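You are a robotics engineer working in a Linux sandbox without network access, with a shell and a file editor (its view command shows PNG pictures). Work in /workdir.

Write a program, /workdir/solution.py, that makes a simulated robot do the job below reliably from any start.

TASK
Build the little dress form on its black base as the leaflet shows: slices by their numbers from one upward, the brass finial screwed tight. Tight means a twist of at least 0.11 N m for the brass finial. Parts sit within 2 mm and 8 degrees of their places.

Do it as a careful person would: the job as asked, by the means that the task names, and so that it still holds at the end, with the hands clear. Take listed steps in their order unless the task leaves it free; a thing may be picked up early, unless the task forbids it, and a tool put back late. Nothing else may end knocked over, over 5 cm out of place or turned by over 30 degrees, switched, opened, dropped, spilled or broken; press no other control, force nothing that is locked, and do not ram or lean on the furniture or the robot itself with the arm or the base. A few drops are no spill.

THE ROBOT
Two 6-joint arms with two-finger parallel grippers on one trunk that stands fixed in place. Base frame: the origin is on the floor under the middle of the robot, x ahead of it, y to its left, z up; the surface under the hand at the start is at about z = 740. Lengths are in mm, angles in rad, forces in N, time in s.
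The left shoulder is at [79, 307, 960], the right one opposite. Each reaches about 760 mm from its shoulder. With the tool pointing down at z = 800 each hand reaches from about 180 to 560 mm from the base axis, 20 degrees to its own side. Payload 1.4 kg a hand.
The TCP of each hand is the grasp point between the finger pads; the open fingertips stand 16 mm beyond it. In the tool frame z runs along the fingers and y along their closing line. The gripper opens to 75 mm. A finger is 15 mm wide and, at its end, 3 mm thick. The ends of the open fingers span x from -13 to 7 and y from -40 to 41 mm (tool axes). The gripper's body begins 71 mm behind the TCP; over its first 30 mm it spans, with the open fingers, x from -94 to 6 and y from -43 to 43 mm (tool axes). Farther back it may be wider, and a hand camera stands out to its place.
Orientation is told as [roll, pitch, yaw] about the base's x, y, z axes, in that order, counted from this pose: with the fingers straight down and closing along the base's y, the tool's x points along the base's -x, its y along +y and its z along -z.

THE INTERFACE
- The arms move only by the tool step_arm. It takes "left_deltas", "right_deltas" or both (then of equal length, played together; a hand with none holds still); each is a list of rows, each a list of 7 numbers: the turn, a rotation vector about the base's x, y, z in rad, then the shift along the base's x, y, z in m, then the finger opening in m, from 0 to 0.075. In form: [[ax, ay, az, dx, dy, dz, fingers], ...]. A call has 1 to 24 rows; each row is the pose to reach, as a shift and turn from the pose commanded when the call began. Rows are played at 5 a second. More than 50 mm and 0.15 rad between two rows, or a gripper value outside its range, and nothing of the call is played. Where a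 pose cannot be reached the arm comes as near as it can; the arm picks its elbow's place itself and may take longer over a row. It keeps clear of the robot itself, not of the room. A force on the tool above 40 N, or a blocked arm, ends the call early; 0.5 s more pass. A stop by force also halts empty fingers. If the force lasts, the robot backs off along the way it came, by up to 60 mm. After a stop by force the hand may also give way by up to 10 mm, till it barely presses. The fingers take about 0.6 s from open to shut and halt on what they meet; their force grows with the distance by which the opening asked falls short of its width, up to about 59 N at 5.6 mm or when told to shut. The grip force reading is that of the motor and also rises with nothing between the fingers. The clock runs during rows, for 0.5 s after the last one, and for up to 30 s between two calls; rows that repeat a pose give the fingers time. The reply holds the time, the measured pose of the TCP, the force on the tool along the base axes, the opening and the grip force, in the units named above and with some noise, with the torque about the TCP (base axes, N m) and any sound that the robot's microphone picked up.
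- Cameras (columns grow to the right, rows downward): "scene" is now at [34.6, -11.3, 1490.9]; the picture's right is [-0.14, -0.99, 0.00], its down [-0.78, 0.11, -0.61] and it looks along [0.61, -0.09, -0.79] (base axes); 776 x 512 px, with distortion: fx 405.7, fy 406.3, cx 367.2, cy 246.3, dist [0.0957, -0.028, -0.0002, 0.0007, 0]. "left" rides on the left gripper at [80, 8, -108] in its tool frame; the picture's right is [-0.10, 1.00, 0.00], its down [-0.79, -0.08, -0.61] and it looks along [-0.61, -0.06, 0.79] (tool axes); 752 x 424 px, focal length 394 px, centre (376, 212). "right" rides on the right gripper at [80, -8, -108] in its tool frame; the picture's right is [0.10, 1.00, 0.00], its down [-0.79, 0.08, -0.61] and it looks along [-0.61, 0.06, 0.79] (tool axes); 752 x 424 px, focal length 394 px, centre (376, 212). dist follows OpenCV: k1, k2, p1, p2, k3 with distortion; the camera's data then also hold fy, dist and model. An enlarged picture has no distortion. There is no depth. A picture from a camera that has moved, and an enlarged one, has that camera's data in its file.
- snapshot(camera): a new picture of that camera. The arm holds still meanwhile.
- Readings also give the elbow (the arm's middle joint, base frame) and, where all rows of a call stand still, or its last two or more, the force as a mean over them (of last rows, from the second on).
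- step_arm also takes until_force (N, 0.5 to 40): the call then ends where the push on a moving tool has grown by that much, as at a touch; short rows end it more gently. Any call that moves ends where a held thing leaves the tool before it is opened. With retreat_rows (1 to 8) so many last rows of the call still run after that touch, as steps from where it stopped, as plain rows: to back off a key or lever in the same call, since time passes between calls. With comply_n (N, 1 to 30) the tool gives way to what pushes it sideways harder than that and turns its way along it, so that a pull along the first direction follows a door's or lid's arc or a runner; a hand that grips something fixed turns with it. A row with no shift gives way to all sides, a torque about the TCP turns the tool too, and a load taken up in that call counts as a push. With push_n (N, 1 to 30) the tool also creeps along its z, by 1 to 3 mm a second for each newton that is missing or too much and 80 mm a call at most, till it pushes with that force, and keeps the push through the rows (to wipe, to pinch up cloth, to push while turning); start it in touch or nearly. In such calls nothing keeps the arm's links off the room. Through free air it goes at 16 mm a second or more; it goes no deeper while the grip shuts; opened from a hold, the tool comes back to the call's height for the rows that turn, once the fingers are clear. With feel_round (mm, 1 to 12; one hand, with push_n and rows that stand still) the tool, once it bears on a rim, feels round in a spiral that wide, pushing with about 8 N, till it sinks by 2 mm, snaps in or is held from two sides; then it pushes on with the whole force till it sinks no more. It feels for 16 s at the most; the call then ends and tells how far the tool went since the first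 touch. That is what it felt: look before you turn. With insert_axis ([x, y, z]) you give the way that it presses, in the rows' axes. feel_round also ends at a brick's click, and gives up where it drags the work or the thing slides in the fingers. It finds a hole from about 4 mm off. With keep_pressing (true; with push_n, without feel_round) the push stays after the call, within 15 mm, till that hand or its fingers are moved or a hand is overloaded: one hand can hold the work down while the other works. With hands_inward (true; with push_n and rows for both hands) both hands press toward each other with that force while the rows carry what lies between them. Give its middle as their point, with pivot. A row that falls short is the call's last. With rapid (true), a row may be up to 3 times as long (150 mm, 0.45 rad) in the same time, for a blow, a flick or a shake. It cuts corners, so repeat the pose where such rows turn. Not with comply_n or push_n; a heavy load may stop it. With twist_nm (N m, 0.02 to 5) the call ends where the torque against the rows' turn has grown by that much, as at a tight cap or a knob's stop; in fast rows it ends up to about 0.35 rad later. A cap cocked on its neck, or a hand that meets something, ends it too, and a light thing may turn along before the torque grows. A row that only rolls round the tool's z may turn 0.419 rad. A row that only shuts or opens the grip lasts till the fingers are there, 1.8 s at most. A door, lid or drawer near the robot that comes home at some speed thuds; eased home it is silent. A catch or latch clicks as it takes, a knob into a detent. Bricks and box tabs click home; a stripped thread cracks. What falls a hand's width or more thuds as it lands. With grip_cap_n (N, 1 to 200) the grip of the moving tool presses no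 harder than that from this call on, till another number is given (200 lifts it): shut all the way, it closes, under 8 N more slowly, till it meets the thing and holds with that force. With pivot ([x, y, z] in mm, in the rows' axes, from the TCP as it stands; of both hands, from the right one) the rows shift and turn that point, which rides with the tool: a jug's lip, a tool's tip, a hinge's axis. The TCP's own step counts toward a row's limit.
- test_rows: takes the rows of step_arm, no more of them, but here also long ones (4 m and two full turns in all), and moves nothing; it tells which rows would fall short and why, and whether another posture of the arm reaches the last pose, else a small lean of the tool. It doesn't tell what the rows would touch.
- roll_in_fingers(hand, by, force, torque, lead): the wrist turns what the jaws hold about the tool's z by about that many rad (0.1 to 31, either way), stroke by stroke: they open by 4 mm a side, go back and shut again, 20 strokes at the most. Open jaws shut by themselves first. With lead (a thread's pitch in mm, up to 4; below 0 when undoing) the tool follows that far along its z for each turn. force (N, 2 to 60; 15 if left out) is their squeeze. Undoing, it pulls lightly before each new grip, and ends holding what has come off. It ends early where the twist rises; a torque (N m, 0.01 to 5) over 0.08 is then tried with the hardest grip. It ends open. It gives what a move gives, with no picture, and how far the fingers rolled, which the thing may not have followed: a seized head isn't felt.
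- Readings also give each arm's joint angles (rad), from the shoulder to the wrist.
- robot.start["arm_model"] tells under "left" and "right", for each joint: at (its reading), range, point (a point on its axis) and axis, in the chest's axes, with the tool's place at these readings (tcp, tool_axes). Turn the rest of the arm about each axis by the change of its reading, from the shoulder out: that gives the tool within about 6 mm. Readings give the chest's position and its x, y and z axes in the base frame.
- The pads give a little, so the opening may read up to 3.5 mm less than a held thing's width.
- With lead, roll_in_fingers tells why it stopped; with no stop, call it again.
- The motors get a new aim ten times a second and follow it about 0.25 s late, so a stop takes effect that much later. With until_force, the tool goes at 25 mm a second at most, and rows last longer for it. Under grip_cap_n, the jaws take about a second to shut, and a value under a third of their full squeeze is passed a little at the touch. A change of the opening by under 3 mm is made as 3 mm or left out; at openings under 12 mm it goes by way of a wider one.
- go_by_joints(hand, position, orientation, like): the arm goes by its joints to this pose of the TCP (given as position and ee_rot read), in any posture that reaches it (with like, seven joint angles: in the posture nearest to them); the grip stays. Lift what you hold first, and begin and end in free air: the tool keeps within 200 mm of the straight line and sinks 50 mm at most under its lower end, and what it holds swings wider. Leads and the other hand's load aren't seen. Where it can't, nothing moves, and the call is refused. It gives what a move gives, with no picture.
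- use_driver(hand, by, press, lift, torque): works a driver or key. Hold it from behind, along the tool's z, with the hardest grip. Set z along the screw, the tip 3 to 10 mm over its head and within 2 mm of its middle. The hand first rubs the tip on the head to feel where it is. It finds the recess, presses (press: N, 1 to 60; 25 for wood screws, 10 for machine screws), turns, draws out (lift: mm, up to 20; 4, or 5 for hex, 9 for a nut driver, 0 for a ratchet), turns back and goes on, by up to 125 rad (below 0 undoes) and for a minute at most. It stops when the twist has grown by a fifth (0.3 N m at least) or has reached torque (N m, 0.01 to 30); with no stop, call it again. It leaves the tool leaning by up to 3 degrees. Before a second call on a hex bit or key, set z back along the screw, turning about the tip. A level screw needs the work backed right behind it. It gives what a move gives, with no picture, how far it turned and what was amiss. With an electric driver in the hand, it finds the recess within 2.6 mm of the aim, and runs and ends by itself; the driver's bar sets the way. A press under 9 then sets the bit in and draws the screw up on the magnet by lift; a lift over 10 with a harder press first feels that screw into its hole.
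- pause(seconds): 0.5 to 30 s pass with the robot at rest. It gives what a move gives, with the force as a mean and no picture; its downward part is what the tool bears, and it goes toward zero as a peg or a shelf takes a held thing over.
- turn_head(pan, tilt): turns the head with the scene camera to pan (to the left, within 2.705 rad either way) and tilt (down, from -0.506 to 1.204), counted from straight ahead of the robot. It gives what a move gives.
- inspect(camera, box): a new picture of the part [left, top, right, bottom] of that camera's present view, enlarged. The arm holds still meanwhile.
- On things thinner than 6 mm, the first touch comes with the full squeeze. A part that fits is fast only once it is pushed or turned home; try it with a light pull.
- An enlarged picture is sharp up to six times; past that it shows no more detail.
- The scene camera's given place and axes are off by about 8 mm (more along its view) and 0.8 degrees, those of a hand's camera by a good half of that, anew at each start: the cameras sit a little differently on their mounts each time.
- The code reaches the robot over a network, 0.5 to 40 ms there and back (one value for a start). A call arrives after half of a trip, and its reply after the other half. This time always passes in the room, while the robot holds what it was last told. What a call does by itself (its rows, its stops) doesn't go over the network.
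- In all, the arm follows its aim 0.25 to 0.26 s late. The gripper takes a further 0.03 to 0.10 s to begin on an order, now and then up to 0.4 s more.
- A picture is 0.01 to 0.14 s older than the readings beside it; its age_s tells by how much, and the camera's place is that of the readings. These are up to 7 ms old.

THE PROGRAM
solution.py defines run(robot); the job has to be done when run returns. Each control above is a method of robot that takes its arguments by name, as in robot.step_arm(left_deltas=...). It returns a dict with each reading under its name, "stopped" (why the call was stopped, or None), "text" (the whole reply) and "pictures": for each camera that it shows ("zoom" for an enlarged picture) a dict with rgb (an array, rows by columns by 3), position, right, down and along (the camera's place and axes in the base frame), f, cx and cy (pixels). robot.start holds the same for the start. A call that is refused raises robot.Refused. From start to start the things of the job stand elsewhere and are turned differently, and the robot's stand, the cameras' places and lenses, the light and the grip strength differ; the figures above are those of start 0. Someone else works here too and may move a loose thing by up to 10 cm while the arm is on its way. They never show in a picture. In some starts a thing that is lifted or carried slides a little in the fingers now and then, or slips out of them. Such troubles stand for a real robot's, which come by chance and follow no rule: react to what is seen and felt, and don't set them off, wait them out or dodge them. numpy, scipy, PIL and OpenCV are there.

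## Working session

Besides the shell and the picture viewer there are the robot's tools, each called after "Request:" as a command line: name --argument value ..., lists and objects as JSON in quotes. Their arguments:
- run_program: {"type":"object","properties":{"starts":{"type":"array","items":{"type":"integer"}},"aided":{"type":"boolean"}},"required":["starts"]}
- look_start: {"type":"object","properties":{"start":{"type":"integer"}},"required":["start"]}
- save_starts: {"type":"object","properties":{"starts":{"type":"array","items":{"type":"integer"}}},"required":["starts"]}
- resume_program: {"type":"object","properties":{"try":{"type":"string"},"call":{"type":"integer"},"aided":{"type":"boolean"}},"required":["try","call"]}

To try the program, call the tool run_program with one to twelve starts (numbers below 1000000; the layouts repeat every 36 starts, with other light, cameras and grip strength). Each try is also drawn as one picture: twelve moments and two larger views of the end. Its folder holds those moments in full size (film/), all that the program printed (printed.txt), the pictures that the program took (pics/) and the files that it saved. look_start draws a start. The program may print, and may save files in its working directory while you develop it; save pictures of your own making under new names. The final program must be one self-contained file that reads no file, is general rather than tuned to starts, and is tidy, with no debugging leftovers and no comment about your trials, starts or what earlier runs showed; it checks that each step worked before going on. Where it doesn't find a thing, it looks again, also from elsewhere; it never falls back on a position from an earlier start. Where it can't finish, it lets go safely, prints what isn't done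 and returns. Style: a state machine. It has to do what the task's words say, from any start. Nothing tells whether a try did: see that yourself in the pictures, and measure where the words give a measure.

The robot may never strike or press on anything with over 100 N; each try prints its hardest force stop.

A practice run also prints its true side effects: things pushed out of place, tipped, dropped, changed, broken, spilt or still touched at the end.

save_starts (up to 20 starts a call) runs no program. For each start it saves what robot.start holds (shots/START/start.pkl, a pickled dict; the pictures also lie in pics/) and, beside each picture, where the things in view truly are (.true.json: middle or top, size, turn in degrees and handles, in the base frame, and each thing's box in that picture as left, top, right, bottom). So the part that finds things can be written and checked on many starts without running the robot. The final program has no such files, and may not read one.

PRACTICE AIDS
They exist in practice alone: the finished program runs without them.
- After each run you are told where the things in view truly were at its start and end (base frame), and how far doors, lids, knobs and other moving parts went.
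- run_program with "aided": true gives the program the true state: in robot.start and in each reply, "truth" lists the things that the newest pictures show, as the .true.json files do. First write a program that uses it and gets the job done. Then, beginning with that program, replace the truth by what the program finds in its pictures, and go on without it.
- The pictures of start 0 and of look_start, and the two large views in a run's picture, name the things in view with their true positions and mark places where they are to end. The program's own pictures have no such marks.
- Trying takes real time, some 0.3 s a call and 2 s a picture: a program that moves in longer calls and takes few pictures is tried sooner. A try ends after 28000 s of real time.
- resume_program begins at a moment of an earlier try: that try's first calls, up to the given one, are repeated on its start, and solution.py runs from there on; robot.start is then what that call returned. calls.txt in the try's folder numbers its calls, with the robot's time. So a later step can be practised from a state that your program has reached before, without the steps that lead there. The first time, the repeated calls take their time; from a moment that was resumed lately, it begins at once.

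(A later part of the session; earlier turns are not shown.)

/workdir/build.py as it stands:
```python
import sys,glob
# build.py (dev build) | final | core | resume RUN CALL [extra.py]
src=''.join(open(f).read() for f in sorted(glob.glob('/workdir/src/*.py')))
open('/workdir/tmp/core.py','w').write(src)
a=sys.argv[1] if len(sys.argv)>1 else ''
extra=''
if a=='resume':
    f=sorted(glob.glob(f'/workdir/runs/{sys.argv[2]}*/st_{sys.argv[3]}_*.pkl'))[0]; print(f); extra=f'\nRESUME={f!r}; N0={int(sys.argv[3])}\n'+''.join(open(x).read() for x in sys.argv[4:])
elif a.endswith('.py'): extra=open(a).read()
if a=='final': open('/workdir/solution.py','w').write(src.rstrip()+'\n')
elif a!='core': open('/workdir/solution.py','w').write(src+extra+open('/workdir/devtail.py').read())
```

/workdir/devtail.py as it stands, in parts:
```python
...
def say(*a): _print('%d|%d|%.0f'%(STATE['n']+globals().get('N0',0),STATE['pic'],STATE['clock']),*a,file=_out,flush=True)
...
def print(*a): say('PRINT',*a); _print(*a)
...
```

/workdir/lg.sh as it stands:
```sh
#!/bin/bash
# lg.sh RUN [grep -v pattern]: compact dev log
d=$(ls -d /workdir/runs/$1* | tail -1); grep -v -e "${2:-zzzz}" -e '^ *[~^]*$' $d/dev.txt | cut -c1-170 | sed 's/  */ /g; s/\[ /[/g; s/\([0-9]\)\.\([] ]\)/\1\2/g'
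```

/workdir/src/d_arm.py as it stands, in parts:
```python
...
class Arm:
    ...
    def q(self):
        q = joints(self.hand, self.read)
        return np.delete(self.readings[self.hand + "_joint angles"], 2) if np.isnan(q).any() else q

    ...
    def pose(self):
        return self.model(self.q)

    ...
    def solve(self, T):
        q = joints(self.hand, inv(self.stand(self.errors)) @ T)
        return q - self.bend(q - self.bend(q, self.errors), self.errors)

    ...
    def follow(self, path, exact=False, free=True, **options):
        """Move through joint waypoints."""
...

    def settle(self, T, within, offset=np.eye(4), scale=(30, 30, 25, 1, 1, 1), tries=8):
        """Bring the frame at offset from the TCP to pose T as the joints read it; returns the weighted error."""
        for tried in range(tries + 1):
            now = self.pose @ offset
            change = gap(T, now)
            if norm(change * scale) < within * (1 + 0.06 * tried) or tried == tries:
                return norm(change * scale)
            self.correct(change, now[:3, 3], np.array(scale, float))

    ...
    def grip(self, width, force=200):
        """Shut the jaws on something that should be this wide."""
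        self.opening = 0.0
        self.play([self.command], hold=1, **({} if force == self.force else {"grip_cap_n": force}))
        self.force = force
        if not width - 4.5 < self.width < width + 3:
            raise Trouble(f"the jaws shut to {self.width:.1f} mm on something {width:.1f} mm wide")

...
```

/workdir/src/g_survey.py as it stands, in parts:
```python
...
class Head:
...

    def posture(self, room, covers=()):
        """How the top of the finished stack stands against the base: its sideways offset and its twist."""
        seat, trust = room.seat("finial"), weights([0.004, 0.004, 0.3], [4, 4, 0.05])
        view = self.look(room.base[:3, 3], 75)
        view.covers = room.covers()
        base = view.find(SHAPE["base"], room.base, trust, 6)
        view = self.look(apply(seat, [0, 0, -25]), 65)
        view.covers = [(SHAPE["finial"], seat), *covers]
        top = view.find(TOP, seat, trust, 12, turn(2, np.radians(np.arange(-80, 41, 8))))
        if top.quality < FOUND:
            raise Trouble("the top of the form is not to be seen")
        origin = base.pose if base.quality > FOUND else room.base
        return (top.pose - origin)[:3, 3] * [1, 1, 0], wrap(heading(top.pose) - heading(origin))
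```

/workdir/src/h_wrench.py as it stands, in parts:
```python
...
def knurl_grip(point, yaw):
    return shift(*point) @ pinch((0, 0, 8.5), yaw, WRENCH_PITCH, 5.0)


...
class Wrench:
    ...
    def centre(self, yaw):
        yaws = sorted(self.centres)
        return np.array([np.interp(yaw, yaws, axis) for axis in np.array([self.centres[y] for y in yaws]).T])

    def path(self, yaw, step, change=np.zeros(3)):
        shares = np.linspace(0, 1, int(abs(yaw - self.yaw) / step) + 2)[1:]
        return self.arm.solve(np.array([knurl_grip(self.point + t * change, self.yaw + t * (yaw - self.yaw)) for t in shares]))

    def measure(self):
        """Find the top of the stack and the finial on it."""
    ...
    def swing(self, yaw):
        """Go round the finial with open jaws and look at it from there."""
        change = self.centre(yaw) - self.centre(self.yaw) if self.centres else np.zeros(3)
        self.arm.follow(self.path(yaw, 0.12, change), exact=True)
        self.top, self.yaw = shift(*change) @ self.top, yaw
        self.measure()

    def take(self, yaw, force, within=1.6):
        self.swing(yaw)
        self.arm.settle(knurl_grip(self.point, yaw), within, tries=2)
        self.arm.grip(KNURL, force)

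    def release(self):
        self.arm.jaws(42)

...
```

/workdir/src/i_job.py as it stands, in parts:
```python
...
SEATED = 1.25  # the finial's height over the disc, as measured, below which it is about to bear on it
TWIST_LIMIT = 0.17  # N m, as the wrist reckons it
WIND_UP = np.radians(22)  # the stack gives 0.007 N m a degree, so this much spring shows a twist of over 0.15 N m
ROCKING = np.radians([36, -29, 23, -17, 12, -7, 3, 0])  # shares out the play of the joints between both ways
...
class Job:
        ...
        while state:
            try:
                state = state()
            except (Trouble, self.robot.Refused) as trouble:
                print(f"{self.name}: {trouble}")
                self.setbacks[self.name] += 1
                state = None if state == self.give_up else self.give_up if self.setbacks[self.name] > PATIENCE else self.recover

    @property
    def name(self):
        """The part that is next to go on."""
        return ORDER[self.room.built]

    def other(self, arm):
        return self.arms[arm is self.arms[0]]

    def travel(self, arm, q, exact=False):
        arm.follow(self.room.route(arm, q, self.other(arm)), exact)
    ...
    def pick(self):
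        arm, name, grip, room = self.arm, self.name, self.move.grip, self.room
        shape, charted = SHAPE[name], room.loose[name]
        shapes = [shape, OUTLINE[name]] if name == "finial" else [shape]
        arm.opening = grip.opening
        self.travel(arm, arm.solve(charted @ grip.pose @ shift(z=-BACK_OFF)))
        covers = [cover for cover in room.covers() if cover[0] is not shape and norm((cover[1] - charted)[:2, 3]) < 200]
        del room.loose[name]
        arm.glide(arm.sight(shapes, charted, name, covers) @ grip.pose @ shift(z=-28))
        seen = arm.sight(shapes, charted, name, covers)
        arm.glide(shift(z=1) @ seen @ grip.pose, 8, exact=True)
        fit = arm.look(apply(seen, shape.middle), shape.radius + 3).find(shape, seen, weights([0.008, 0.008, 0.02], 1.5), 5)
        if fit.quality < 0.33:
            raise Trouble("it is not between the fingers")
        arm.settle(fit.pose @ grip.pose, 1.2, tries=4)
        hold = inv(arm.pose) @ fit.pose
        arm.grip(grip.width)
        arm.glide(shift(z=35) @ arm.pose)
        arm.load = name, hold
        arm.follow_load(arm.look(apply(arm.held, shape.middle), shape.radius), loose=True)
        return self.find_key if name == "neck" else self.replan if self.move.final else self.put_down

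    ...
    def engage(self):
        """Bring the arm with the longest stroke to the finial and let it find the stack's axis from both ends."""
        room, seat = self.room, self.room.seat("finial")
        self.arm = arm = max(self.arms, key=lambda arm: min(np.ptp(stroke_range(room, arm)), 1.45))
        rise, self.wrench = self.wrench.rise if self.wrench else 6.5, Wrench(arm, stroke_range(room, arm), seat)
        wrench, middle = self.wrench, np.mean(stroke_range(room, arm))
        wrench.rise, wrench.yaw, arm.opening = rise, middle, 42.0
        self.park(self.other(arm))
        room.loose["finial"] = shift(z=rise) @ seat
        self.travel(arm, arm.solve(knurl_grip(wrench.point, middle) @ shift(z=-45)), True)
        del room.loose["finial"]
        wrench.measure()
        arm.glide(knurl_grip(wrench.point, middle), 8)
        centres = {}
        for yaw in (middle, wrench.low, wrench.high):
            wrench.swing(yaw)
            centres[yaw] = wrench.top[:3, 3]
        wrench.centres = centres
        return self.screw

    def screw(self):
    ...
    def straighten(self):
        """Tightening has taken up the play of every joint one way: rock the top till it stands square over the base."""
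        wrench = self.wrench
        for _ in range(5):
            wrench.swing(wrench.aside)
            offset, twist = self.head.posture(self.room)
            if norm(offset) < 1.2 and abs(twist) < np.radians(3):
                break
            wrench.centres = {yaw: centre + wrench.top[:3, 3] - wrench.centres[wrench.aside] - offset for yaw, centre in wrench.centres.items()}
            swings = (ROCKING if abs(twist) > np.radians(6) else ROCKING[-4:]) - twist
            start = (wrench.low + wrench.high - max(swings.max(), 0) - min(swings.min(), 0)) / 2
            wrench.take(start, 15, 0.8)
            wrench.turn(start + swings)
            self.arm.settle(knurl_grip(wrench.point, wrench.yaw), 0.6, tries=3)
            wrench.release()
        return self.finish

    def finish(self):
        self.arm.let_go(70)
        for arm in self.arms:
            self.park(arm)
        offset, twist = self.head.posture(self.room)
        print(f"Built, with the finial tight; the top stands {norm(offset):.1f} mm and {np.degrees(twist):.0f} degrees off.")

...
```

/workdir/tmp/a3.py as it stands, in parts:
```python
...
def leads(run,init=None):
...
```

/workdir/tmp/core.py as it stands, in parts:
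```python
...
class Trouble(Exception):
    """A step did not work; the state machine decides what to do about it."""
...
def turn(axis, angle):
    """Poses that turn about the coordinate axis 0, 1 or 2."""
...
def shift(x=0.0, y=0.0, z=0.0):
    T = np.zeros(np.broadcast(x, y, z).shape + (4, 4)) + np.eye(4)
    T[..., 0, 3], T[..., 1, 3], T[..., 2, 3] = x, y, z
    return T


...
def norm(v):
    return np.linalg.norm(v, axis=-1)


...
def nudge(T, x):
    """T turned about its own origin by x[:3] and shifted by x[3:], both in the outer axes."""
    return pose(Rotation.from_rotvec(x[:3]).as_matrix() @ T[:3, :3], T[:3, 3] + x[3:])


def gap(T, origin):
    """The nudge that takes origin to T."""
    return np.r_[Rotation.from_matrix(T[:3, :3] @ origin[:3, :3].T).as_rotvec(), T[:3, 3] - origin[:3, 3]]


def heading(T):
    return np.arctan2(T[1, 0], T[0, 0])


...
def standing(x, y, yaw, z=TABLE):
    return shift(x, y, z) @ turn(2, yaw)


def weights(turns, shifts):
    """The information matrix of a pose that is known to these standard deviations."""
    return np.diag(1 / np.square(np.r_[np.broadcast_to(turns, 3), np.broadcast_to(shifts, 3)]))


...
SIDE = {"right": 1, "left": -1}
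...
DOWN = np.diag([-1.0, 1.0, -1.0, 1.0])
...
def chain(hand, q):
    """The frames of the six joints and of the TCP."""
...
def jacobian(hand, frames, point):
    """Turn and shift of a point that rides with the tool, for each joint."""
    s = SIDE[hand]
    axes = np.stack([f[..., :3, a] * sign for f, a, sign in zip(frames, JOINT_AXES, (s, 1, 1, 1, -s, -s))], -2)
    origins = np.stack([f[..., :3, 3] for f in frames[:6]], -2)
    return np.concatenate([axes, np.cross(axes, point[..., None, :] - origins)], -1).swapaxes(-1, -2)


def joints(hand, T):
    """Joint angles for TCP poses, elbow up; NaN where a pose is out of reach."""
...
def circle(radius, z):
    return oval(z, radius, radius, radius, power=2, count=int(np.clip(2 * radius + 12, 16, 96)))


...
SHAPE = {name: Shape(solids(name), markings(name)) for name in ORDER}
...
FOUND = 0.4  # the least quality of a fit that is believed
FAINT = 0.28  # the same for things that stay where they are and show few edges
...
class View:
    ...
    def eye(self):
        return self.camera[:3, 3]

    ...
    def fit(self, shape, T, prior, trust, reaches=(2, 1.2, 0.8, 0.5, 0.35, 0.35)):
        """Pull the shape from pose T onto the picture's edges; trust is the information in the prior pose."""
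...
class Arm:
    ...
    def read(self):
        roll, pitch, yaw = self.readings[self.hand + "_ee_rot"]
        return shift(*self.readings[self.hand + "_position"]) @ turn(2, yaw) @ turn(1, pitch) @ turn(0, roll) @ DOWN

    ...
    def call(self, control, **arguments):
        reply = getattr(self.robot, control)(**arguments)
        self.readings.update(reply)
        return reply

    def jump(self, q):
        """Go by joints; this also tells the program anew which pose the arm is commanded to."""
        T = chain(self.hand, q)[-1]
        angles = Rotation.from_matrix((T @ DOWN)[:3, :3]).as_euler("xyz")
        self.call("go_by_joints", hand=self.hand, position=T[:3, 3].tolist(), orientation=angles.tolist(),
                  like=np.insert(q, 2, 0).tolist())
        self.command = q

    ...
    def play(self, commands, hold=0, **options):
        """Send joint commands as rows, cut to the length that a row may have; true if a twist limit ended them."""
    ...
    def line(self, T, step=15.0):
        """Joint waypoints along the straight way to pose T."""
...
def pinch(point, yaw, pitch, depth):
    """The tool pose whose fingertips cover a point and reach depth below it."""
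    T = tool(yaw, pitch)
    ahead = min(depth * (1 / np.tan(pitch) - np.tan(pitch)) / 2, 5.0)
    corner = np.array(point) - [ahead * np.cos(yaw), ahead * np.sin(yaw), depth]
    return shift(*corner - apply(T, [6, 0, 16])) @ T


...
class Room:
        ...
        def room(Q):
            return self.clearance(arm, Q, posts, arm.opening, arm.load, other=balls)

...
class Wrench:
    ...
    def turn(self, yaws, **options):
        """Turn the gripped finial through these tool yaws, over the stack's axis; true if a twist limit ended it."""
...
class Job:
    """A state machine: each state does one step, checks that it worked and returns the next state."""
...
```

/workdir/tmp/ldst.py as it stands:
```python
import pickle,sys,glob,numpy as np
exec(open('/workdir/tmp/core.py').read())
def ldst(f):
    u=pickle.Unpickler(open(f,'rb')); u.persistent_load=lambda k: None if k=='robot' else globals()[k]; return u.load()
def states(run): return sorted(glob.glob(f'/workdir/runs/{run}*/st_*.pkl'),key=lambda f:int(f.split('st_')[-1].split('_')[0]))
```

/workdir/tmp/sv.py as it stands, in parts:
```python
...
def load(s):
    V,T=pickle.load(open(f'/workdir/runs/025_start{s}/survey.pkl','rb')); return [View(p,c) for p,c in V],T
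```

```bash
cd /workdir && cat > tmp/a4.py <<'E'
import pickle,numpy as np,cv2
D=pickle.load(open('/workdir/tmp/leads.pkl','rb'))
E=[d for d in D if d[0]==1]
Q=np.array([d[2] for d in E]); Ld=np.array([d[3] for d in E])*1000; M=np.array([d[4] for d in E])*1000; N=np.array([d[1] for d in E])
img=np.full((900,1300,3),255,np.uint8)
def plot(r,c,x,y,m,t):
    x0,y0=10+c*430,10+r*300
    cv2.rectangle(img,(x0,y0),(x0+410,y0+280),(0,0,0)); cv2.putText(img,t+' %.2f..%.2f'%(x.min(),x.max()),(x0+5,y0+15),0,.45,(0,0,0))
    for v in (-40,-20,0,20,40): cv2.line(img,(x0,int(y0+140-v*2.3)),(x0+410,int(y0+140-v*2.3)),(220,220,220))
    for a,b,mm,n in zip(x,y,m,N):
        if abs(mm)>4: cv2.circle(img,(int(x0+5+400*(a-x.min())/np.ptp(x)),int(y0+140-b*2.3)),3,(255,0,0) if mm>0 else (0,0,255),-1 if n>4 else 1)
for r,k in enumerate((1,2,3)):
    plot(r,0,Q[:,k],Ld[:,k],M[:,k],'J%d vs q'%(k+1)); plot(r,1,np.arange(len(Q))*1.,Ld[:,k],M[:,k],'vs time'); plot(r,2,np.log10(abs(M[:,k])+1),Ld[:,k],M[:,k],'vs log move')
cv2.imwrite('/workdir/tmp/m1.png',img)
E
python3 tmp/a4.py
```

```text
(no output)
```

View /workdir/tmp/m1.png

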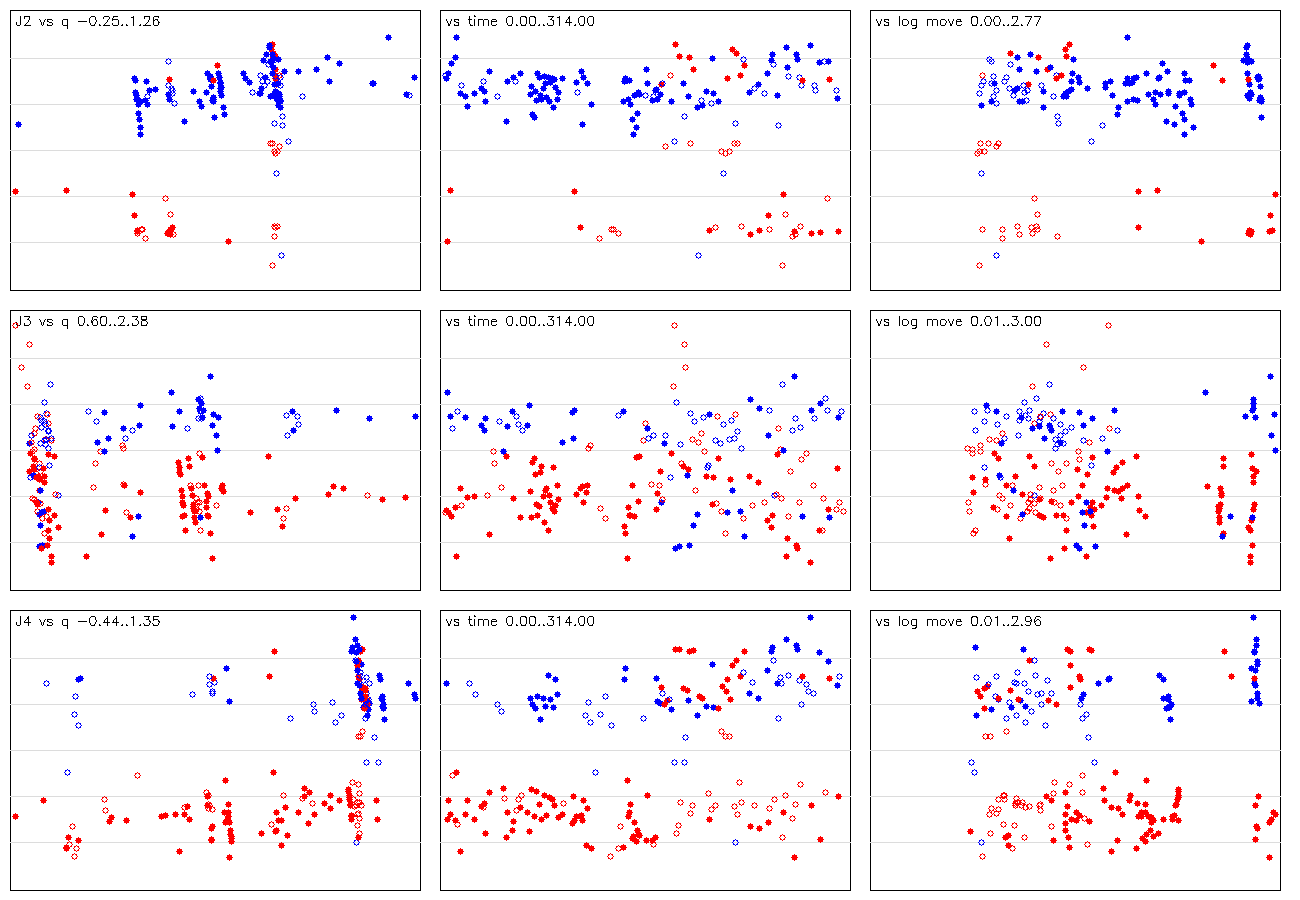

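```bash
cd /workdir && cat > tmp/a5.py <<'E'
import pickle,numpy as np
np.set_printoptions(precision=0,suppress=True,linewidth=200)
D=pickle.load(open('/workdir/tmp/leads.pkl','rb'))
E=[d for d in D if d[0]==1]
for i,d in enumerate(E[160:225]):
    print(i+160,d[1],'q3 %.2f'%d[2][2],'lead',d[3][1:4]*1000,'moved',d[4][1:4]*1000,'neutral',d[5][1:4]*1000)
E
python3 tmp/a5.py | sed 's/  */ /g; s/\.\([] ]\)/\1/g' | head -48
```

```text
160 4 q3 1.09 lead [-6 5 20] moved [1 8 2] neutral [-6 -9 -1]
161 4 q3 1.09 lead [-37 -3 -5] moved [-1 -1 0] neutral [-9 -3 -5]
162 4 q3 1.08 lead [ -6 -15 -8] moved [ 2 -6 3] neutral [-6 -1 -8]
163 6 q3 1.79 lead [ 22 -28 -39] moved [ 64 -4 -61] neutral [ -5 -12 -17]
164 4 q3 1.81 lead [ 23 6 -41] moved [ 6 24 -36] neutral [ -3 -9 -18]
165 5 q3 1.81 lead [ 26 15 -38] moved [ 8 -1 -8] neutral [ -1 0 -13]
166 15 q3 1.77 lead [ 26 -26 31] moved [ 22 -44 53] neutral [ -1 -11 6]
167 17 q3 1.46 lead [ 22 -19 21] moved [ 61 -397 611] neutral [-4 -4 -4]
168 4 q3 1.38 lead [ 24 -15 27] moved [ -1 -10 -3] neutral [-3 -0 2]
169 14 q3 0.66 lead [ 24 -10 20] moved [ 404 -718 695] neutral [-6 5 -5]
170 23 q3 0.70 lead [ 28 -23 27] moved [-11 38 -27] neutral [-2 -9 2]
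171 4 q3 0.69 lead [ 29 -22 24] moved [ 5 -14 16] neutral [-2 -7 -2]
172 23 q3 0.66 lead [19 3 20] moved [ 1 8 -21] neutral [-12 17 -7]
173 4 q3 0.67 lead [ 2 6 29] moved [-6 11 -2] neutral [ 2 -7 4]
174 4 q3 0.68 lead [-6 14 -6] moved [2 3 0] neutral [-6 1 -6]
175 23 q3 0.66 lead [20 6 21] moved [ -2 3 -18] neutral [-11 21 -5]
176 4 q3 0.66 lead [-5 19 22] moved [ 1 -0 7] neutral [-5 5 -2]
177 4 q3 0.67 lead [ 32 -12 32] moved [-5 8 -2] neutral [ 4 -12 7]
178 23 q3 0.67 lead [21 -2 18] moved [ 9 -7 6] neutral [-11 12 -9]
179 4 q3 0.66 lead [-3 28 21] moved [ -1 -14 3] neutral [-3 15 -4]
180 4 q3 0.60 lead [ 4 54 -6] moved [ 31 -56 41] neutral [-25 54 -30]
181 24 q3 0.72 lead [ 46 -43 44] moved [-21 33 -26] neutral [ 15 -24 18]
182 4 q3 0.73 lead [ -0 21 -36] moved [-2 12 -6] neutral [ -0 1 -11]
183 4 q3 0.73 lead [ -4 25 -33] moved [ 2 -1 -10] neutral [-4 5 -6]
184 24 q3 0.71 lead [ 41 -42 44] moved [-20 44 -38] neutral [ 8 -20 15]
185 4 q3 0.73 lead [ 1 3 -23] moved [ -2 23 -12] neutral [ 1 -19 5]
186 4 q3 0.71 lead [-36 -6 -3] moved [ 1 -26 2] neutral [-6 15 -3]
187 24 q3 0.68 lead [29 -7 27] moved [ 6 -15 -6] neutral [-5 17 -3]
188 4 q3 0.66 lead [15 46 -5] moved [ 17 -19 4] neutral [-16 24 -5]
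189 4 q3 0.63 lead [-4 36 5] moved [ 2 -36 37] neutral [ -4 36 -21]
190 24 q3 0.68 lead [ 23 -11 26] moved [ 3 8 -9] neutral [-10 16 -3]
191 24 q3 0.69 lead [23 -8 21] moved [ 19 -32 11] neutral [-10 19 -8]
192 24 q3 0.72 lead [ 40 -41 43] moved [-13 32 -27] neutral [ 8 -14 14]
193 4 q3 0.74 lead [ 3 16 -27] moved [-4 18 -7] neutral [ 3 -10 -0]
194 4 q3 0.74 lead [-36 4 -24] moved [ 3 -6 -11] neutral [-6 4 3]
195 24 q3 0.71 lead [ 35 -33 43] moved [-15 37 -39] neutral [ 1 -5 14]
196 4 q3 0.73 lead [-1 12 1] moved [-0 16 1] neutral [ -1 -13 1]
197 4 q3 0.71 lead [ -2 -18 2] moved [ 1 -21 0] neutral [-2 7 2]
198 24 q3 0.71 lead [ 19 -28 15] moved [14 12 5] neutral [-15 -2 -16]
199 4 q3 0.67 lead [-46 3 -41] moved [ 6 -40 2] neutral [-17 27 -13]
200 24 q3 0.69 lead [ 25 -11 23] moved [ 3 -0 -5] neutral [-8 16 -8]
201 4 q3 0.69 lead [22 7 -2] moved [10 -8 3] neutral [-9 7 -2]
202 24 q3 0.69 lead [19 -6 23] moved [ 5 -3 -7] neutral [-13 21 -7]
203 4 q3 0.71 lead [-5 14 1] moved [-0 16 -1] neutral [ -5 -10 1]
204 4 q3 0.68 lead [-5 -1 1] moved [ -1 -33 -1] neutral [-5 22 1]
205 24 q3 0.70 lead [ 25 -11 19] moved [ 14 -10 12] neutral [ -7 14 -10]
206 4 q3 0.71 lead [33 -8 2] moved [-2 6 -3] neutral [ 4 -8 2]
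207 4 q3 0.75 lead [ -5 -7 -19] moved [ -1 41 -20] neutral [ -5 -30 6]
```

```bash
cd /workdir && cat > tmp/a6.py <<'E'
exec(open('/workdir/tmp/ldst.py').read())
np.set_printoptions(precision=0,suppress=True,linewidth=200)
LOG,_=pickle.load(open(glob.glob('/workdir/runs/028*/log.pkl')[0],'rb'))
j=ldst(glob.glob('/workdir/runs/027*/st_810_*')[0]); h='right'; cmd=chain(h,j.arms[0].command)[-1]
for L in LOG:
    r=L['r']; n=L['n']+810
    if h+'_deltas' not in L['args']: continue
    rows=np.array(L['args'][h+'_deltas'])[:,:6]*[1,1,1,1e3,1e3,1e3]; Ts=np.array([nudge(cmd,x) for x in rows]); cmd=Ts[-1]
    if 912<=n<=934:
        roll,pitch,yaw=r[h+'_ee_rot']; T=shift(*r[h+'_position'])@turn(2,yaw)@turn(1,pitch)@turn(0,roll)@DOWN
        print(n,len(rows),'%.1f'%r['clock'],'cmd',joints(h,Ts[-2])[1:4]*1000,joints(h,Ts[-1])[1:4]*1000,'q',joints(h,T)[1:4]*1000,np.array(r[h+'_joint angles'])[[1,3,4]]*1000,'F',r[h+'_wrist_force'],'z',r[h+'_position'][2],r[h+'_opening'])
    if n==925: print(r['text'][:900])
E
python3 tmp/a6.py | sed 's/  */ /g; s/\.\([] ]\)/\1/g'
```

```text
912 2 1179.1 cmd [ 771 661 1168] [ 771 661 1168] q [ 745 671 1140] [ 744 674 1138] F [-7.4, -11.5, -0.1] z 1057.5 20.8
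913 2 1180.2 cmd [ 771 661 1168] [ 771 661 1168] q [ 742 677 1138] [ 742 679 1138] F [-1.5, -2.7, 0.2] z 1057.4 41.6
914 23 1185.4 cmd [ 772 668 1162] [ 741 682 1135] q [ 751 670 1144] [ 749 674 1140] F [-2.2, -0.2, -1.9] z 1055.1 41.6
916 4 1187.1 cmd [ 747 683 1168] [ 747 670 1143] q [ 750 655 1147] [ 749 658 1145] F [1.2, -0.3, 0.6] z 1060.1 41.6
917 4 1188.4 cmd [ 784 654 1183] [ 756 654 1159] q [ 781 599 1188] [ 778 606 1183] F [-7.5, -1.9, -5.4] z 1058.9 41.6
918 2 1190.7 cmd [ 756 654 1159] [ 756 654 1159] q [ 776 606 1183] [ 775 609 1180] F [4.0, 1.5, 4.0] z 1059.7 20.5
919 24 1196.0 cmd [ 674 840 1012] [ 721 754 1088] q [ 678 790 1031] [ 677 792 1028] F [-8.0, -11.4, 0.2] z 1060.8 20.2
920 2 1196.9 cmd [ 768 667 1163] [ 768 667 1163] q [ 719 713 1109] [ 721 709 1112] F [-7.3, -12.3, 0.1] z 1060.5 20.2
921 2 1198.0 cmd [ 768 667 1163] [ 768 667 1163] q [ 744 684 1138] [ 745 682 1140] F [-4.8, -6.4, -3.1] z 1054.6 42.2
922 24 1203.4 cmd [ 769 675 1157] [ 738 694 1130] q [ 723 718 1113] [ 723 717 1112] F [-11.1, -2.7, -5.8] z 1057.1 42.2
924 4 1204.9 cmd [ 721 751 1070] [ 721 731 1096] q [ 721 730 1107] [ 719 731 1103] F [5.7, 2.4, 2.6] z 1054.1 42.2
925 4 1206.2 cmd [ 719 754 1064] [ 719 734 1090] q [ 723 729 1097] [ 721 731 1094] F [-5.9, -1.8, -4.4] z 1054.2 42.2
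clock: 1206.2
left_position: [201.6, 522.1, 980.7]
left_ee_rot: [-0.012, -0.101, 0.9]
left_wrist_force: [-0.6, -0.7, -0.5]
left_torque: [0.08, -0.01, 0.07]
left_opening: 46.7
left_gripper_force: 0.0
left_joint angles: [-1.002, 0.04, 0.0, 1.77, 1.232, 1.548, -0.099]
left_elbow: [76.9, 326.0, 1224.0]
right_position: [499.6, 4.1, 1054.2]
right_ee_rot: [-0.04, -0.962, 1.552]
right_wrist_force: [-5.9, -1.8, -4.4]
right_torque: [0.04, -0.06, 0.05]
right_opening: 42.2
right_gripper_force: 0.0
right_joint angles: [0.422, 0.721, 0.0, 0.731, 1.094, 0.761, -0.848]
right_elbow: [236.9, -220.1, 1158.1]
right joints allow a turn about the tool's z of: [0.524, -1.222]
chest position: [-0.1, -0.3, 959.9]
chest axes: [[1.0, 0.0, 0.0], [0.0, 1.0, 0.0], [0.0, 0.0, 1.0]]
head pan, tilt: [-0.098, 0.977]
926 2 1208.5 cmd [ 719 734 1090] [ 719 734 1090] q [ 721 731 1094] [ 723 730 1094] F [-5.7, -1.5, -0.5] z 1054.7 21.1
927 24 1213.8 cmd [ 679 834 1018] [ 725 748 1093] q [ 700 761 1059] [ 698 764 1056] F [-8.3, -11.2, 0.4] z 1055.9 21.1
928 2 1214.7 cmd [ 772 661 1168] [ 772 661 1168] q [ 734 698 1128] [ 735 696 1129] F [-6.5, -11.7, -0.6] z 1055.7 21.1
929 2 1215.8 cmd [ 772 661 1168] [ 772 661 1168] q [ 753 667 1156] [ 747 675 1148] F [-7.7, -10.9, -6.4] z 1054.0 42.2
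930 24 1221.2 cmd [ 773 669 1162] [ 740 691 1133] q [ 733 711 1118] [ 735 707 1121] F [-6.8, -2.7, -3.8] z 1054.0 42.2
932 4 1222.7 cmd [ 731 736 1083] [ 731 714 1111] q [ 731 733 1106] [ 731 731 1108] F [2.7, 0.6, 1.1] z 1048.5 42.2
933 4 1224.0 cmd [ 696 701 1105] [ 726 722 1105] q [ 732 707 1108] [ 733 705 1110] F [-2.6, -0.9, -1.7] z 1056.2 42.2
934 2 1226.3 cmd [ 726 722 1105] [ 726 722 1105] q [ 730 711 1106] [ 731 707 1108] F [6.1, 1.9, 3.7] z 1056.1 21.4
```

```bash
cd /workdir && cat > exp/j1.py <<'E'

def run(robot):
    job=Job(robot); arm=job.arms[0]; rng=np.random.default_rng(1)
    for q0 in ([0.42,0.75,0.66,1.14,0.76,-0.87],):
        q0=np.array(q0); arm.jump(q0)
        for k in range(26):
            lead=np.zeros(6); lead[1:4]=rng.choice([-1,0,1],3)*np.array([.036,.028,.034])
            c=arm.q+lead+0.1*(q0-arm.q)*[0,1,1,1,0,0]; a=arm.q
            arm.play([c],hold=2); b=arm.q
            arm.call('pause',seconds=1.0); d=arm.q
            say('q3 %.0f'%(a[2]*1000),'lead0',((c-a)[1:4]*1000).round(),'moved',((b-a)[1:4]*1000).round(),'then',((d-b)[1:4]*1000).round(),'left',((c-d)[1:4]*1000).round())
E
python3 build.py exp/j1.py
```

```text
(no output)
```

Request:
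run_program --starts '[1]' --aided true

```text
start 1: the program ran to its end; ended at 70 s after 53 calls; force stops 0; side effects: none; picture: runs/029_start1/film.png
truly, at the start (base frame, mm): bun foot middle [434.0, 351.0, 754.0], turned -99.0 degrees; turned stem middle [337.0, -196.0, 762.0], turned -139.0 degrees; hem plate middle [609.0, -120.0, 751.0], turned -153.0 degrees; form slice middle [449.0, -292.0, 753.0], turned -94.0 degrees; form slice middle [358.0, 37.0, 753.0], turned 164.0 degrees; form slice middle [348.0, -302.0, 753.0], turned 155.0 degrees; form slice middle [550.0, 315.0, 753.0], turned -74.0 degrees; form slice middle [478.0, -116.0, 753.0], turned -149.0 degrees; form slice middle [385.0, 213.0, 753.0], turned -121.0 degrees; form slice middle [538.0, -286.0, 753.0], turned 9.0 degrees; form slice middle [494.0, 143.0, 753.0], turned 154.0 degrees; form slice middle [361.0, -86.0, 753.0], turned -30.0 degrees; shoulder piece middle [404.0, 505.0, 753.0], turned 144.0 degrees; form neck middle [451.0, -394.0, 757.0], turned 136.0 degrees; neck disc middle [352.0, 128.0, 744.0], turned 140.0 degrees; brass finial middle [582.0, -391.0, 750.0], turned -150.0 degrees
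truly, at the end (base frame, mm): bun foot middle [434.0, 351.0, 754.0], turned -99.0 degrees; turned stem middle [337.0, -196.0, 762.0], turned -139.0 degrees; hem plate middle [609.0, -120.0, 751.0], turned -153.0 degrees; form slice middle [449.0, -292.0, 753.0], turned -94.0 degrees; form slice middle [358.0, 37.0, 753.0], turned 164.0 degrees; form slice middle [348.0, -302.0, 753.0], turned 155.0 degrees; form slice middle [550.0, 315.0, 753.0], turned -74.0 degrees; form slice middle [478.0, -116.0, 753.0], turned -149.0 degrees; form slice middle [385.0, 213.0, 753.0], turned -121.0 degrees; form slice middle [538.0, -286.0, 753.0], turned 9.0 degrees; form slice middle [494.0, 143.0, 753.0], turned 154.0 degrees; form slice middle [361.0, -86.0, 753.0], turned -30.0 degrees; shoulder piece middle [404.0, 505.0, 753.0], turned 144.0 degrees; neck disc middle [352.0, 128.0, 744.0], turned 140.0 degrees; brass finial middle [582.0, -391.0, 750.0], turned -150.0 degrees; form base middle [495.0, 10.0, 755.0], turned -90.0 degrees
```

```bash
cd /workdir && ./lg.sh 029 | cut -d' ' -f2-
```

```text
q3 683 lead0 [3 -2 32] moved [1 -1 10] then [-0 0 0] left [2 -2 23]
q3 682 lead0 [39 -30 -37] moved [1 1 -21] then [5 -4 2] left [33 -27 -17]
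q3 679 lead0 [38 26 -35] moved [16 13 -10] then [0 -0 -0] left [22 13 -24]
q3 692 lead0 [-35 25 0] moved [-7 28 -3] then [-0 0 -0] left [-28 -3 3]
q3 720 lead0 [-35 22 -33] moved [-2 17 -9] then [-3 4 -4] left [-29 0 -21]
q3 742 lead0 [2 -8 2] moved [-1 12 -5] then [-3 5 -4] left [5 -25 11]
q3 759 lead0 [-34 -38 37] moved [-1 -7 10] then [-1 0 -0] left [-31 -31 27]
q3 751 lead0 [38 19 2] moved [11 11 6] then [-4 7 -6] left [31 1 2]
q3 769 lead0 [38 -39 2] moved [1 -1 -2] then [3 -6 5] left [33 -31 -2]
q3 762 lead0 [37 -38 -32] moved [14 -32 -8] then [1 -2 1] left [22 -5 -25]
q3 728 lead0 [-36 -7 36] moved [-4 1 8] then [-3 5 -4] left [-30 -13 32]
q3 734 lead0 [-36 -7 2] moved [6 -28 7] then [-4 6 -5] left [-37 14 0]
q3 713 lead0 [36 -33 2] moved [4 -4 2] then [0 -0 -0] left [32 -29 -0]
q3 709 lead0 [-36 -33 36] moved [-4 -18 10] then [0 -2 1] left [-32 -13 24]
q3 689 lead0 [-36 -31 0] moved [-7 -8 1] then [-3 6 -6] left [-25 -29 5]
q3 687 lead0 [1 -31 35] moved [1 -2 4] then [-1 1 -1] left [1 -30 32]
q3 687 lead0 [37 25 -33] moved [3 18 -13] then [3 -4 4] left [31 11 -24]
q3 701 lead0 [37 -32 2] moved [1 -3 1] then [-0 1 -1] left [36 -30 1]
q3 699 lead0 [37 -32 35] moved [2 -4 4] then [0 -0 0] left [34 -27 31]
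q3 695 lead0 [-36 -31 35] moved [-5 -35 27] then [1 -2 1] left [-32 5 7]
q3 658 lead0 [1 0 -36] moved [-2 -0 -6] then [5 -10 7] left [-2 10 -36]
q3 648 lead0 [-36 1 -2] moved [-1 -15 2] then [-2 3 -3] left [-33 13 -1]
q3 636 lead0 [1 30 -2] moved [2 7 4] then [-1 2 -1] left [-1 21 -5]
q3 646 lead0 [0 29 32] moved [-2 32 -1] then [-1 1 -1] left [3 -4 33]
q3 679 lead0 [1 -30 32] moved [-0 -3 8] then [1 -4 2] left [-0 -23 22]
q3 673 lead0 [1 27 -3] moved [6 -7 7] then [0 -0 0] left [-6 34 -10]
real 35 cpu 1
```

```bash
cd /workdir && cat > exp/j1.py <<'E'

def run(robot):
    job=Job(robot); arm=job.arms[0]; rng=np.random.default_rng(1)
    Q=lambda: np.delete(arm.readings['right_joint angles'],2)
    for q0 in ([0.42,0.75,0.66,1.14,0.76,-0.87],):
        q0=np.array(q0); arm.jump(q0)
        for k in range(26):
            lead=np.zeros(6); lead[1:4]=rng.choice([-1,0,1],3)*np.array([.040,.030,.036])
            c=Q()+lead+0.1*(q0-Q())*[0,1,1,1,0,0]; a=Q()
            arm.jump(c); b=Q()
            if k==3: say(arm.readings['text'][-500:])
            arm.call('pause',seconds=0.5); d=Q()
            say('q3 %.0f'%(a[2]*1000),'lead0',((c-a)[1:4]*1000).round(),'moved',((b-a)[1:4]*1000).round(),'then',((d-b)[1:4]*1000).round(),'left',((c-d)[1:4]*1000).round())
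E
python3 build.py exp/j1.py
```

```text
(no output)
```

Request:
run_program --starts '[1]' --aided true

```text
start 1: the program ran to its end; ended at 47 s after 53 calls; force stops 0; side effects: none; picture: runs/030_start1/film.png
truly, at the start (base frame, mm): bun foot middle [434.0, 351.0, 754.0], turned -99.0 degrees; turned stem middle [337.0, -196.0, 762.0], turned -139.0 degrees; hem plate middle [609.0, -120.0, 751.0], turned -153.0 degrees; form slice middle [449.0, -292.0, 753.0], turned -94.0 degrees; form slice middle [358.0, 37.0, 753.0], turned 164.0 degrees; form slice middle [348.0, -302.0, 753.0], turned 155.0 degrees; form slice middle [550.0, 315.0, 753.0], turned -74.0 degrees; form slice middle [478.0, -116.0, 753.0], turned -149.0 degrees; form slice middle [385.0, 213.0, 753.0], turned -121.0 degrees; form slice middle [538.0, -286.0, 753.0], turned 9.0 degrees; form slice middle [494.0, 143.0, 753.0], turned 154.0 degrees; form slice middle [361.0, -86.0, 753.0], turned -30.0 degrees; shoulder piece middle [404.0, 505.0, 753.0], turned 144.0 degrees; form neck middle [451.0, -394.0, 757.0], turned 136.0 degrees; neck disc middle [352.0, 128.0, 744.0], turned 140.0 degrees; brass finial middle [582.0, -391.0, 750.0], turned -150.0 degrees
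truly, at the end (base frame, mm): bun foot middle [434.0, 351.0, 754.0], turned -99.0 degrees; turned stem middle [337.0, -196.0, 762.0], turned -139.0 degrees; hem plate middle [609.0, -120.0, 751.0], turned -153.0 degrees; form slice middle [449.0, -292.0, 753.0], turned -94.0 degrees; form slice middle [358.0, 37.0, 753.0], turned 164.0 degrees; form slice middle [348.0, -302.0, 753.0], turned 155.0 degrees; form slice middle [550.0, 315.0, 753.0], turned -74.0 degrees; form slice middle [478.0, -116.0, 753.0], turned -149.0 degrees; form slice middle [385.0, 213.0, 753.0], turned -121.0 degrees; form slice middle [538.0, -286.0, 753.0], turned 9.0 degrees; form slice middle [494.0, 143.0, 753.0], turned 154.0 degrees; form slice middle [361.0, -86.0, 753.0], turned -30.0 degrees; shoulder piece middle [404.0, 505.0, 753.0], turned 144.0 degrees; neck disc middle [352.0, 128.0, 744.0], turned 140.0 degrees; brass finial middle [582.0, -391.0, 750.0], turned -150.0 degrees; form base middle [495.0, 10.0, 755.0], turned -90.0 degrees
```

```bash
cd /workdir && ./lg.sh 030 | cut -d'|' -f3-
```

```text
3 q3 686 lead0 [3 -3 35] moved [0 2 5] then [0 0 3] left [3 -5 27]
5 q3 688 lead0 [43 -33 -38] moved [14 -11 -8] then [2 0 -4] left [27 -22 -26]
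7 q3 677 lead0 [41 28 -37] moved [15 16 -14] then [13 2 0] left [13 10 -23]
7 , 0.265, 0.0, 1.607, 1.251, 1.59, 0.297]
left_elbow: [144.8, 273.1, 1215.0]
right_position: [498.3, 3.6, 1041.0]
right_ee_rot: [0.036, -0.923, 1.471]
right_wrist_force: [7.4, 2.1, 2.9]
right_torque: [0.04, -0.1, -0.01]
right_opening: 74.9
right_gripper_force: 0.0
right_joint angles: [0.428, 0.759, 0.0, 0.696, 1.136, 0.785, -0.829]
right_elbow: [242.9, -216.2, 1152.0]
chest position: [-0.1, -0.3, 959.9]
chest axes: [[1.0, 0.0, 0.0], [0.0, 1.0, 0.0], [0.0, 0.0, 1.0]]
head pan, tilt: [0.115, 1.038]
8 q3 695 lead0 [-41 27 0] moved [-4 1 0] then [-2 0 0] left [-35 26 0]
10 q3 696 lead0 [-41 26 -36] moved [-1 11 -7] then [0 2 -3] left [-40 13 -26]
12 q3 709 lead0 [-1 -5 1] moved [1 1 0] then [0 -1 0] left [-2 -5 1]
14 q3 709 lead0 [-41 -35 37] moved [-1 -23 14] then [-2 2 3] left [-38 -14 20]
15 q3 688 lead0 [40 27 -0] moved [7 17 0] then [5 0 0] left [28 10 -0]
17 q3 705 lead0 [38 -34 -0] moved [11 -9 2] then [0 0 0] left [27 -25 -2]
19 q3 696 lead0 [37 -34 -36] moved [15 -26 -2] then [0 0 -5] left [22 -8 -29]
21 q3 670 lead0 [-44 -1 36] moved [-5 4 12] then [0 0 4] left [-39 -5 20]
22 q3 674 lead0 [-44 -1 -1] moved [-12 3 -2] then [0 -2 0] left [-32 -2 1]
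24 q3 675 lead0 [37 -32 -1] moved [5 -5 3] then [0 0 0] left [32 -27 -4]
26 q3 670 lead0 [-43 -31 34] moved [-2 -31 18] then [-1 0 2] left [-40 0 14]
28 q3 639 lead0 [-43 -28 -4] moved [-11 -4 -2] then [-3 0 0] left [-29 -24 -2]
29 q3 635 lead0 [-1 -28 33] moved [3 -3 3] then [0 0 0] left [-4 -25 30]
31 q3 632 lead0 [38 33 -40] moved [4 38 -19] then [0 0 -10] left [34 -5 -11]
33 q3 670 lead0 [38 -31 -1] moved [15 -14 3] then [-1 0 0] left [24 -17 -4]
35 q3 656 lead0 [37 -30 35] moved [1 0 2] then [0 0 0] left [36 -30 33]
36 q3 656 lead0 [-43 -30 35] moved [-1 -21 14] then [-4 -1 5] left [-38 -8 16]
38 q3 634 lead0 [-3 3 -39] moved [2 -2 -3] then [0 0 -2] left [-5 5 -34]
40 q3 632 lead0 [-43 3 -3] moved [-9 7 -2] then [-2 -4 2] left [-32 -0 -3]
42 q3 635 lead0 [-2 32 -3] moved [0 19 -2] then [0 0 0] left [-2 13 -1]
43 q3 654 lead0 [-2 31 34] moved [0 9 9] then [0 0 2] left [-2 22 23]
45 q3 663 lead0 [-2 -30 32] moved [2 -3 3] then [0 -9 7] left [-4 -18 22]
47 q3 651 lead0 [-2 31 -4] moved [-3 30 -3] then [0 0 0] left [1 1 -1]
47 real 25 cpu 1
```

```bash
cd /workdir && cat > tmp/a7.py <<'E'
exec(open('/workdir/tmp/ldst.py').read())
np.set_printoptions(precision=2,suppress=True,linewidth=200)
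for h in SIDE:
    D=[];G=[]
    for run in ('026','027','028'):
        LOG,_=pickle.load(open(glob.glob(f'/workdir/runs/{run}*/log.pkl')[0],'rb'))
        for L in LOG:
            r=L['r']
            if h+'_deltas' not in L['args']: continue
            roll,pitch,yaw=r[h+'_ee_rot']; T=shift(*r[h+'_position'])@turn(2,yaw)@turn(1,pitch)@turn(0,roll)@DOWN
            c=np.delete(r[h+'_joint angles'],2); D.append(joints(h,T)-c); G.append(gap(T,chain(h,c)[-1]))
    D=np.array(D)*1000; G=np.array(G)*[1e3,1e3,1e3,1,1,1]; print(h,len(D),np.nanmean(D,0),np.nanstd(D,0),G.mean(0),G.std(0))
E
python3 tmp/a7.py
```

```text
right 642 [-0.06  0.   -0.18  0.24  0.02  0.  ] [0.69 1.38 2.48 2.07 1.03 1.01] [ 0.    0.   -0.11 -0.   -0.04  0.03] [0.94 1.06 1.08 0.24 0.3  0.37]
left 318 [ 0.02 -0.04 -0.07  0.11 -0.01 -0.04] [0.7  1.16 1.83 1.75 0.99 1.12] [-0.09 -0.05 -0.06  0.01 -0.01  0.05] [0.93 1.14 1.11 0.24 0.27 0.36]
```

```bash
cd /workdir && python3 - <<'E'
p='src/d_arm.py'; s=open(p).read()
old=s[s.index("        q = joints(self.hand, self.read)\n"):s.index("    @property\n    def pose(self)")]
new='''        """The joint angles that agree best with their own readings and with that of the tool's pose."""
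        q = np.delete(self.readings[self.hand + "_joint angles"], 2)
        frames = chain(self.hand, q)
        J = jacobian(self.hand, frames, frames[-1][:3, 3])
        weighted = J.T @ weights(0.0007, 0.12)
        return q + np.linalg.solve(weighted @ J + np.eye(6) / 0.0008 ** 2, weighted @ gap(self.read, frames[-1]))

'''
s=s.replace(old,new)
s=s.replace("scale=(30, 30, 25, 1, 1, 1), tries=8):","scale=(30, 30, 25, 1, 1, 1), tries=12):")
s=s.replace("within * (1 + 0.06 * tried)","within * (1 + 0.1 * tried)")
open(p,'w').write(s)

p='src/g_survey.py'; s=open(p).read()
s=s.replace("        if top.quality < FOUND:\n            raise Trouble(\"the top of","        if top.quality < FAINT:\n            raise Trouble(\"the top of")
s=s.replace("def posture(self, room, covers=()):","def posture(self, room):").replace('[(SHAPE["finial"], seat), *covers]','[(SHAPE["finial"], seat)]')
open(p,'w').write(s)

p='src/h_wrench.py'; s=open(p).read()
s=s.replace("pinch((0, 0, 8.5), yaw","pinch((0, 0, 9.0), yaw")
s=s.replace('''        self.arm.settle(knurl_grip(self.point, yaw), within, tries=2)
''','''        self.arm.settle(knurl_grip(self.point, yaw), within, scale=(15, 15, 10, 1, 1, 0.8))
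''')
s=s.replace('''    def release(self):''','''    def recentre(self, offset, heading):
        """Take in how the head sees the top: this far off the base's axis and turned to this heading."""
        error = self.top[:3, 3] - offset - self.centre(self.yaw)
        self.centres = {yaw: centre + error for yaw, centre in self.centres.items()}
        self.top = standing(*self.top[:2, 3], heading, self.top[2, 3])

    def centre_top(self):
        """Push the top, with the finial in the grip, onto the base's axis."""
        for _ in range(3):
            self.measure()
            change = (self.centre(self.yaw) - self.top[:3, 3]) * [1, 1, 0]
            if norm(change) < 0.5:
                return
            self.arm.settle(shift(*change) @ self.arm.pose, 0.4, scale=(10, 10, 10, 1, 1, 0.4), tries=2)

    def release(self):''')
s=s.replace("        self.arm.follow(self.path(yaw, 0.12, change), exact=True)","        self.arm.follow(self.path(yaw, 0.06, change), exact=True, brisk=True)") if 0 else s
open(p,'w').write(s)

p='src/i_job.py'; s=open(p).read()
s=s.replace("arm.settle(fit.pose @ grip.pose, 1.2, tries=4)","arm.settle(fit.pose @ grip.pose, 1.2)")
s=s.replace("TWIST_LIMIT = 0.17","TWIST_LIMIT = 0.18")
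s=s.replace('''        wrench.centres = centres
        return self.screw
''','''        wrench.centres = centres
        return self.straighten if self.tight else self.screw
''')
old=s[s.index("        for _ in range(5):\n            wrench.swing(wrench.aside)"):s.index("    def finish(self)")]
new='''        for tried in range(10):
            wrench.swing(wrench.aside)
            offset, twist = self.head.posture(self.room)
            if norm(offset) < 0.9 + 0.07 * tried and abs(twist) < np.radians(4.5):
                return self.finish
            wrench.recentre(offset, heading(self.room.base) + twist)
            swings = (ROCKING if abs(twist) > np.radians(15) else ROCKING[-4:] if abs(twist) > np.radians(3.5) else
                      ROCKING[-1:]) - twist
            start = (wrench.low + wrench.high - max(swings.max(), 0) - min(swings.min(), 0)) / 2
            wrench.take(start, 15, 1.0)
            wrench.turn(start + swings)
            wrench.top = wrench.top @ turn(2, -twist)
            wrench.centre_top()
            wrench.release()
        raise Trouble("the form does not stand square")

'''
s=s.replace(old,new)
open(p,'w').write(s)
E
grep -n "def play" -A22 src/d_arm.py | head -5
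```

```text
121:    def play(self, commands, hold=0, **options):
122-        """Send joint commands as rows, cut to the length that a row may have; true if a twist limit ended them."""
123-        steps, last = [], self.command
124-        for q in np.clip(commands, LOW + 0.004, HIGH - 0.004):
125-            change = gap(chain(self.hand, q)[-1], chain(self.hand, last)[-1])
```

```bash
cd /workdir && python3 build.py && python3 -c "import ast;ast.parse(open('solution.py').read())"
```

```text
(no output)
```

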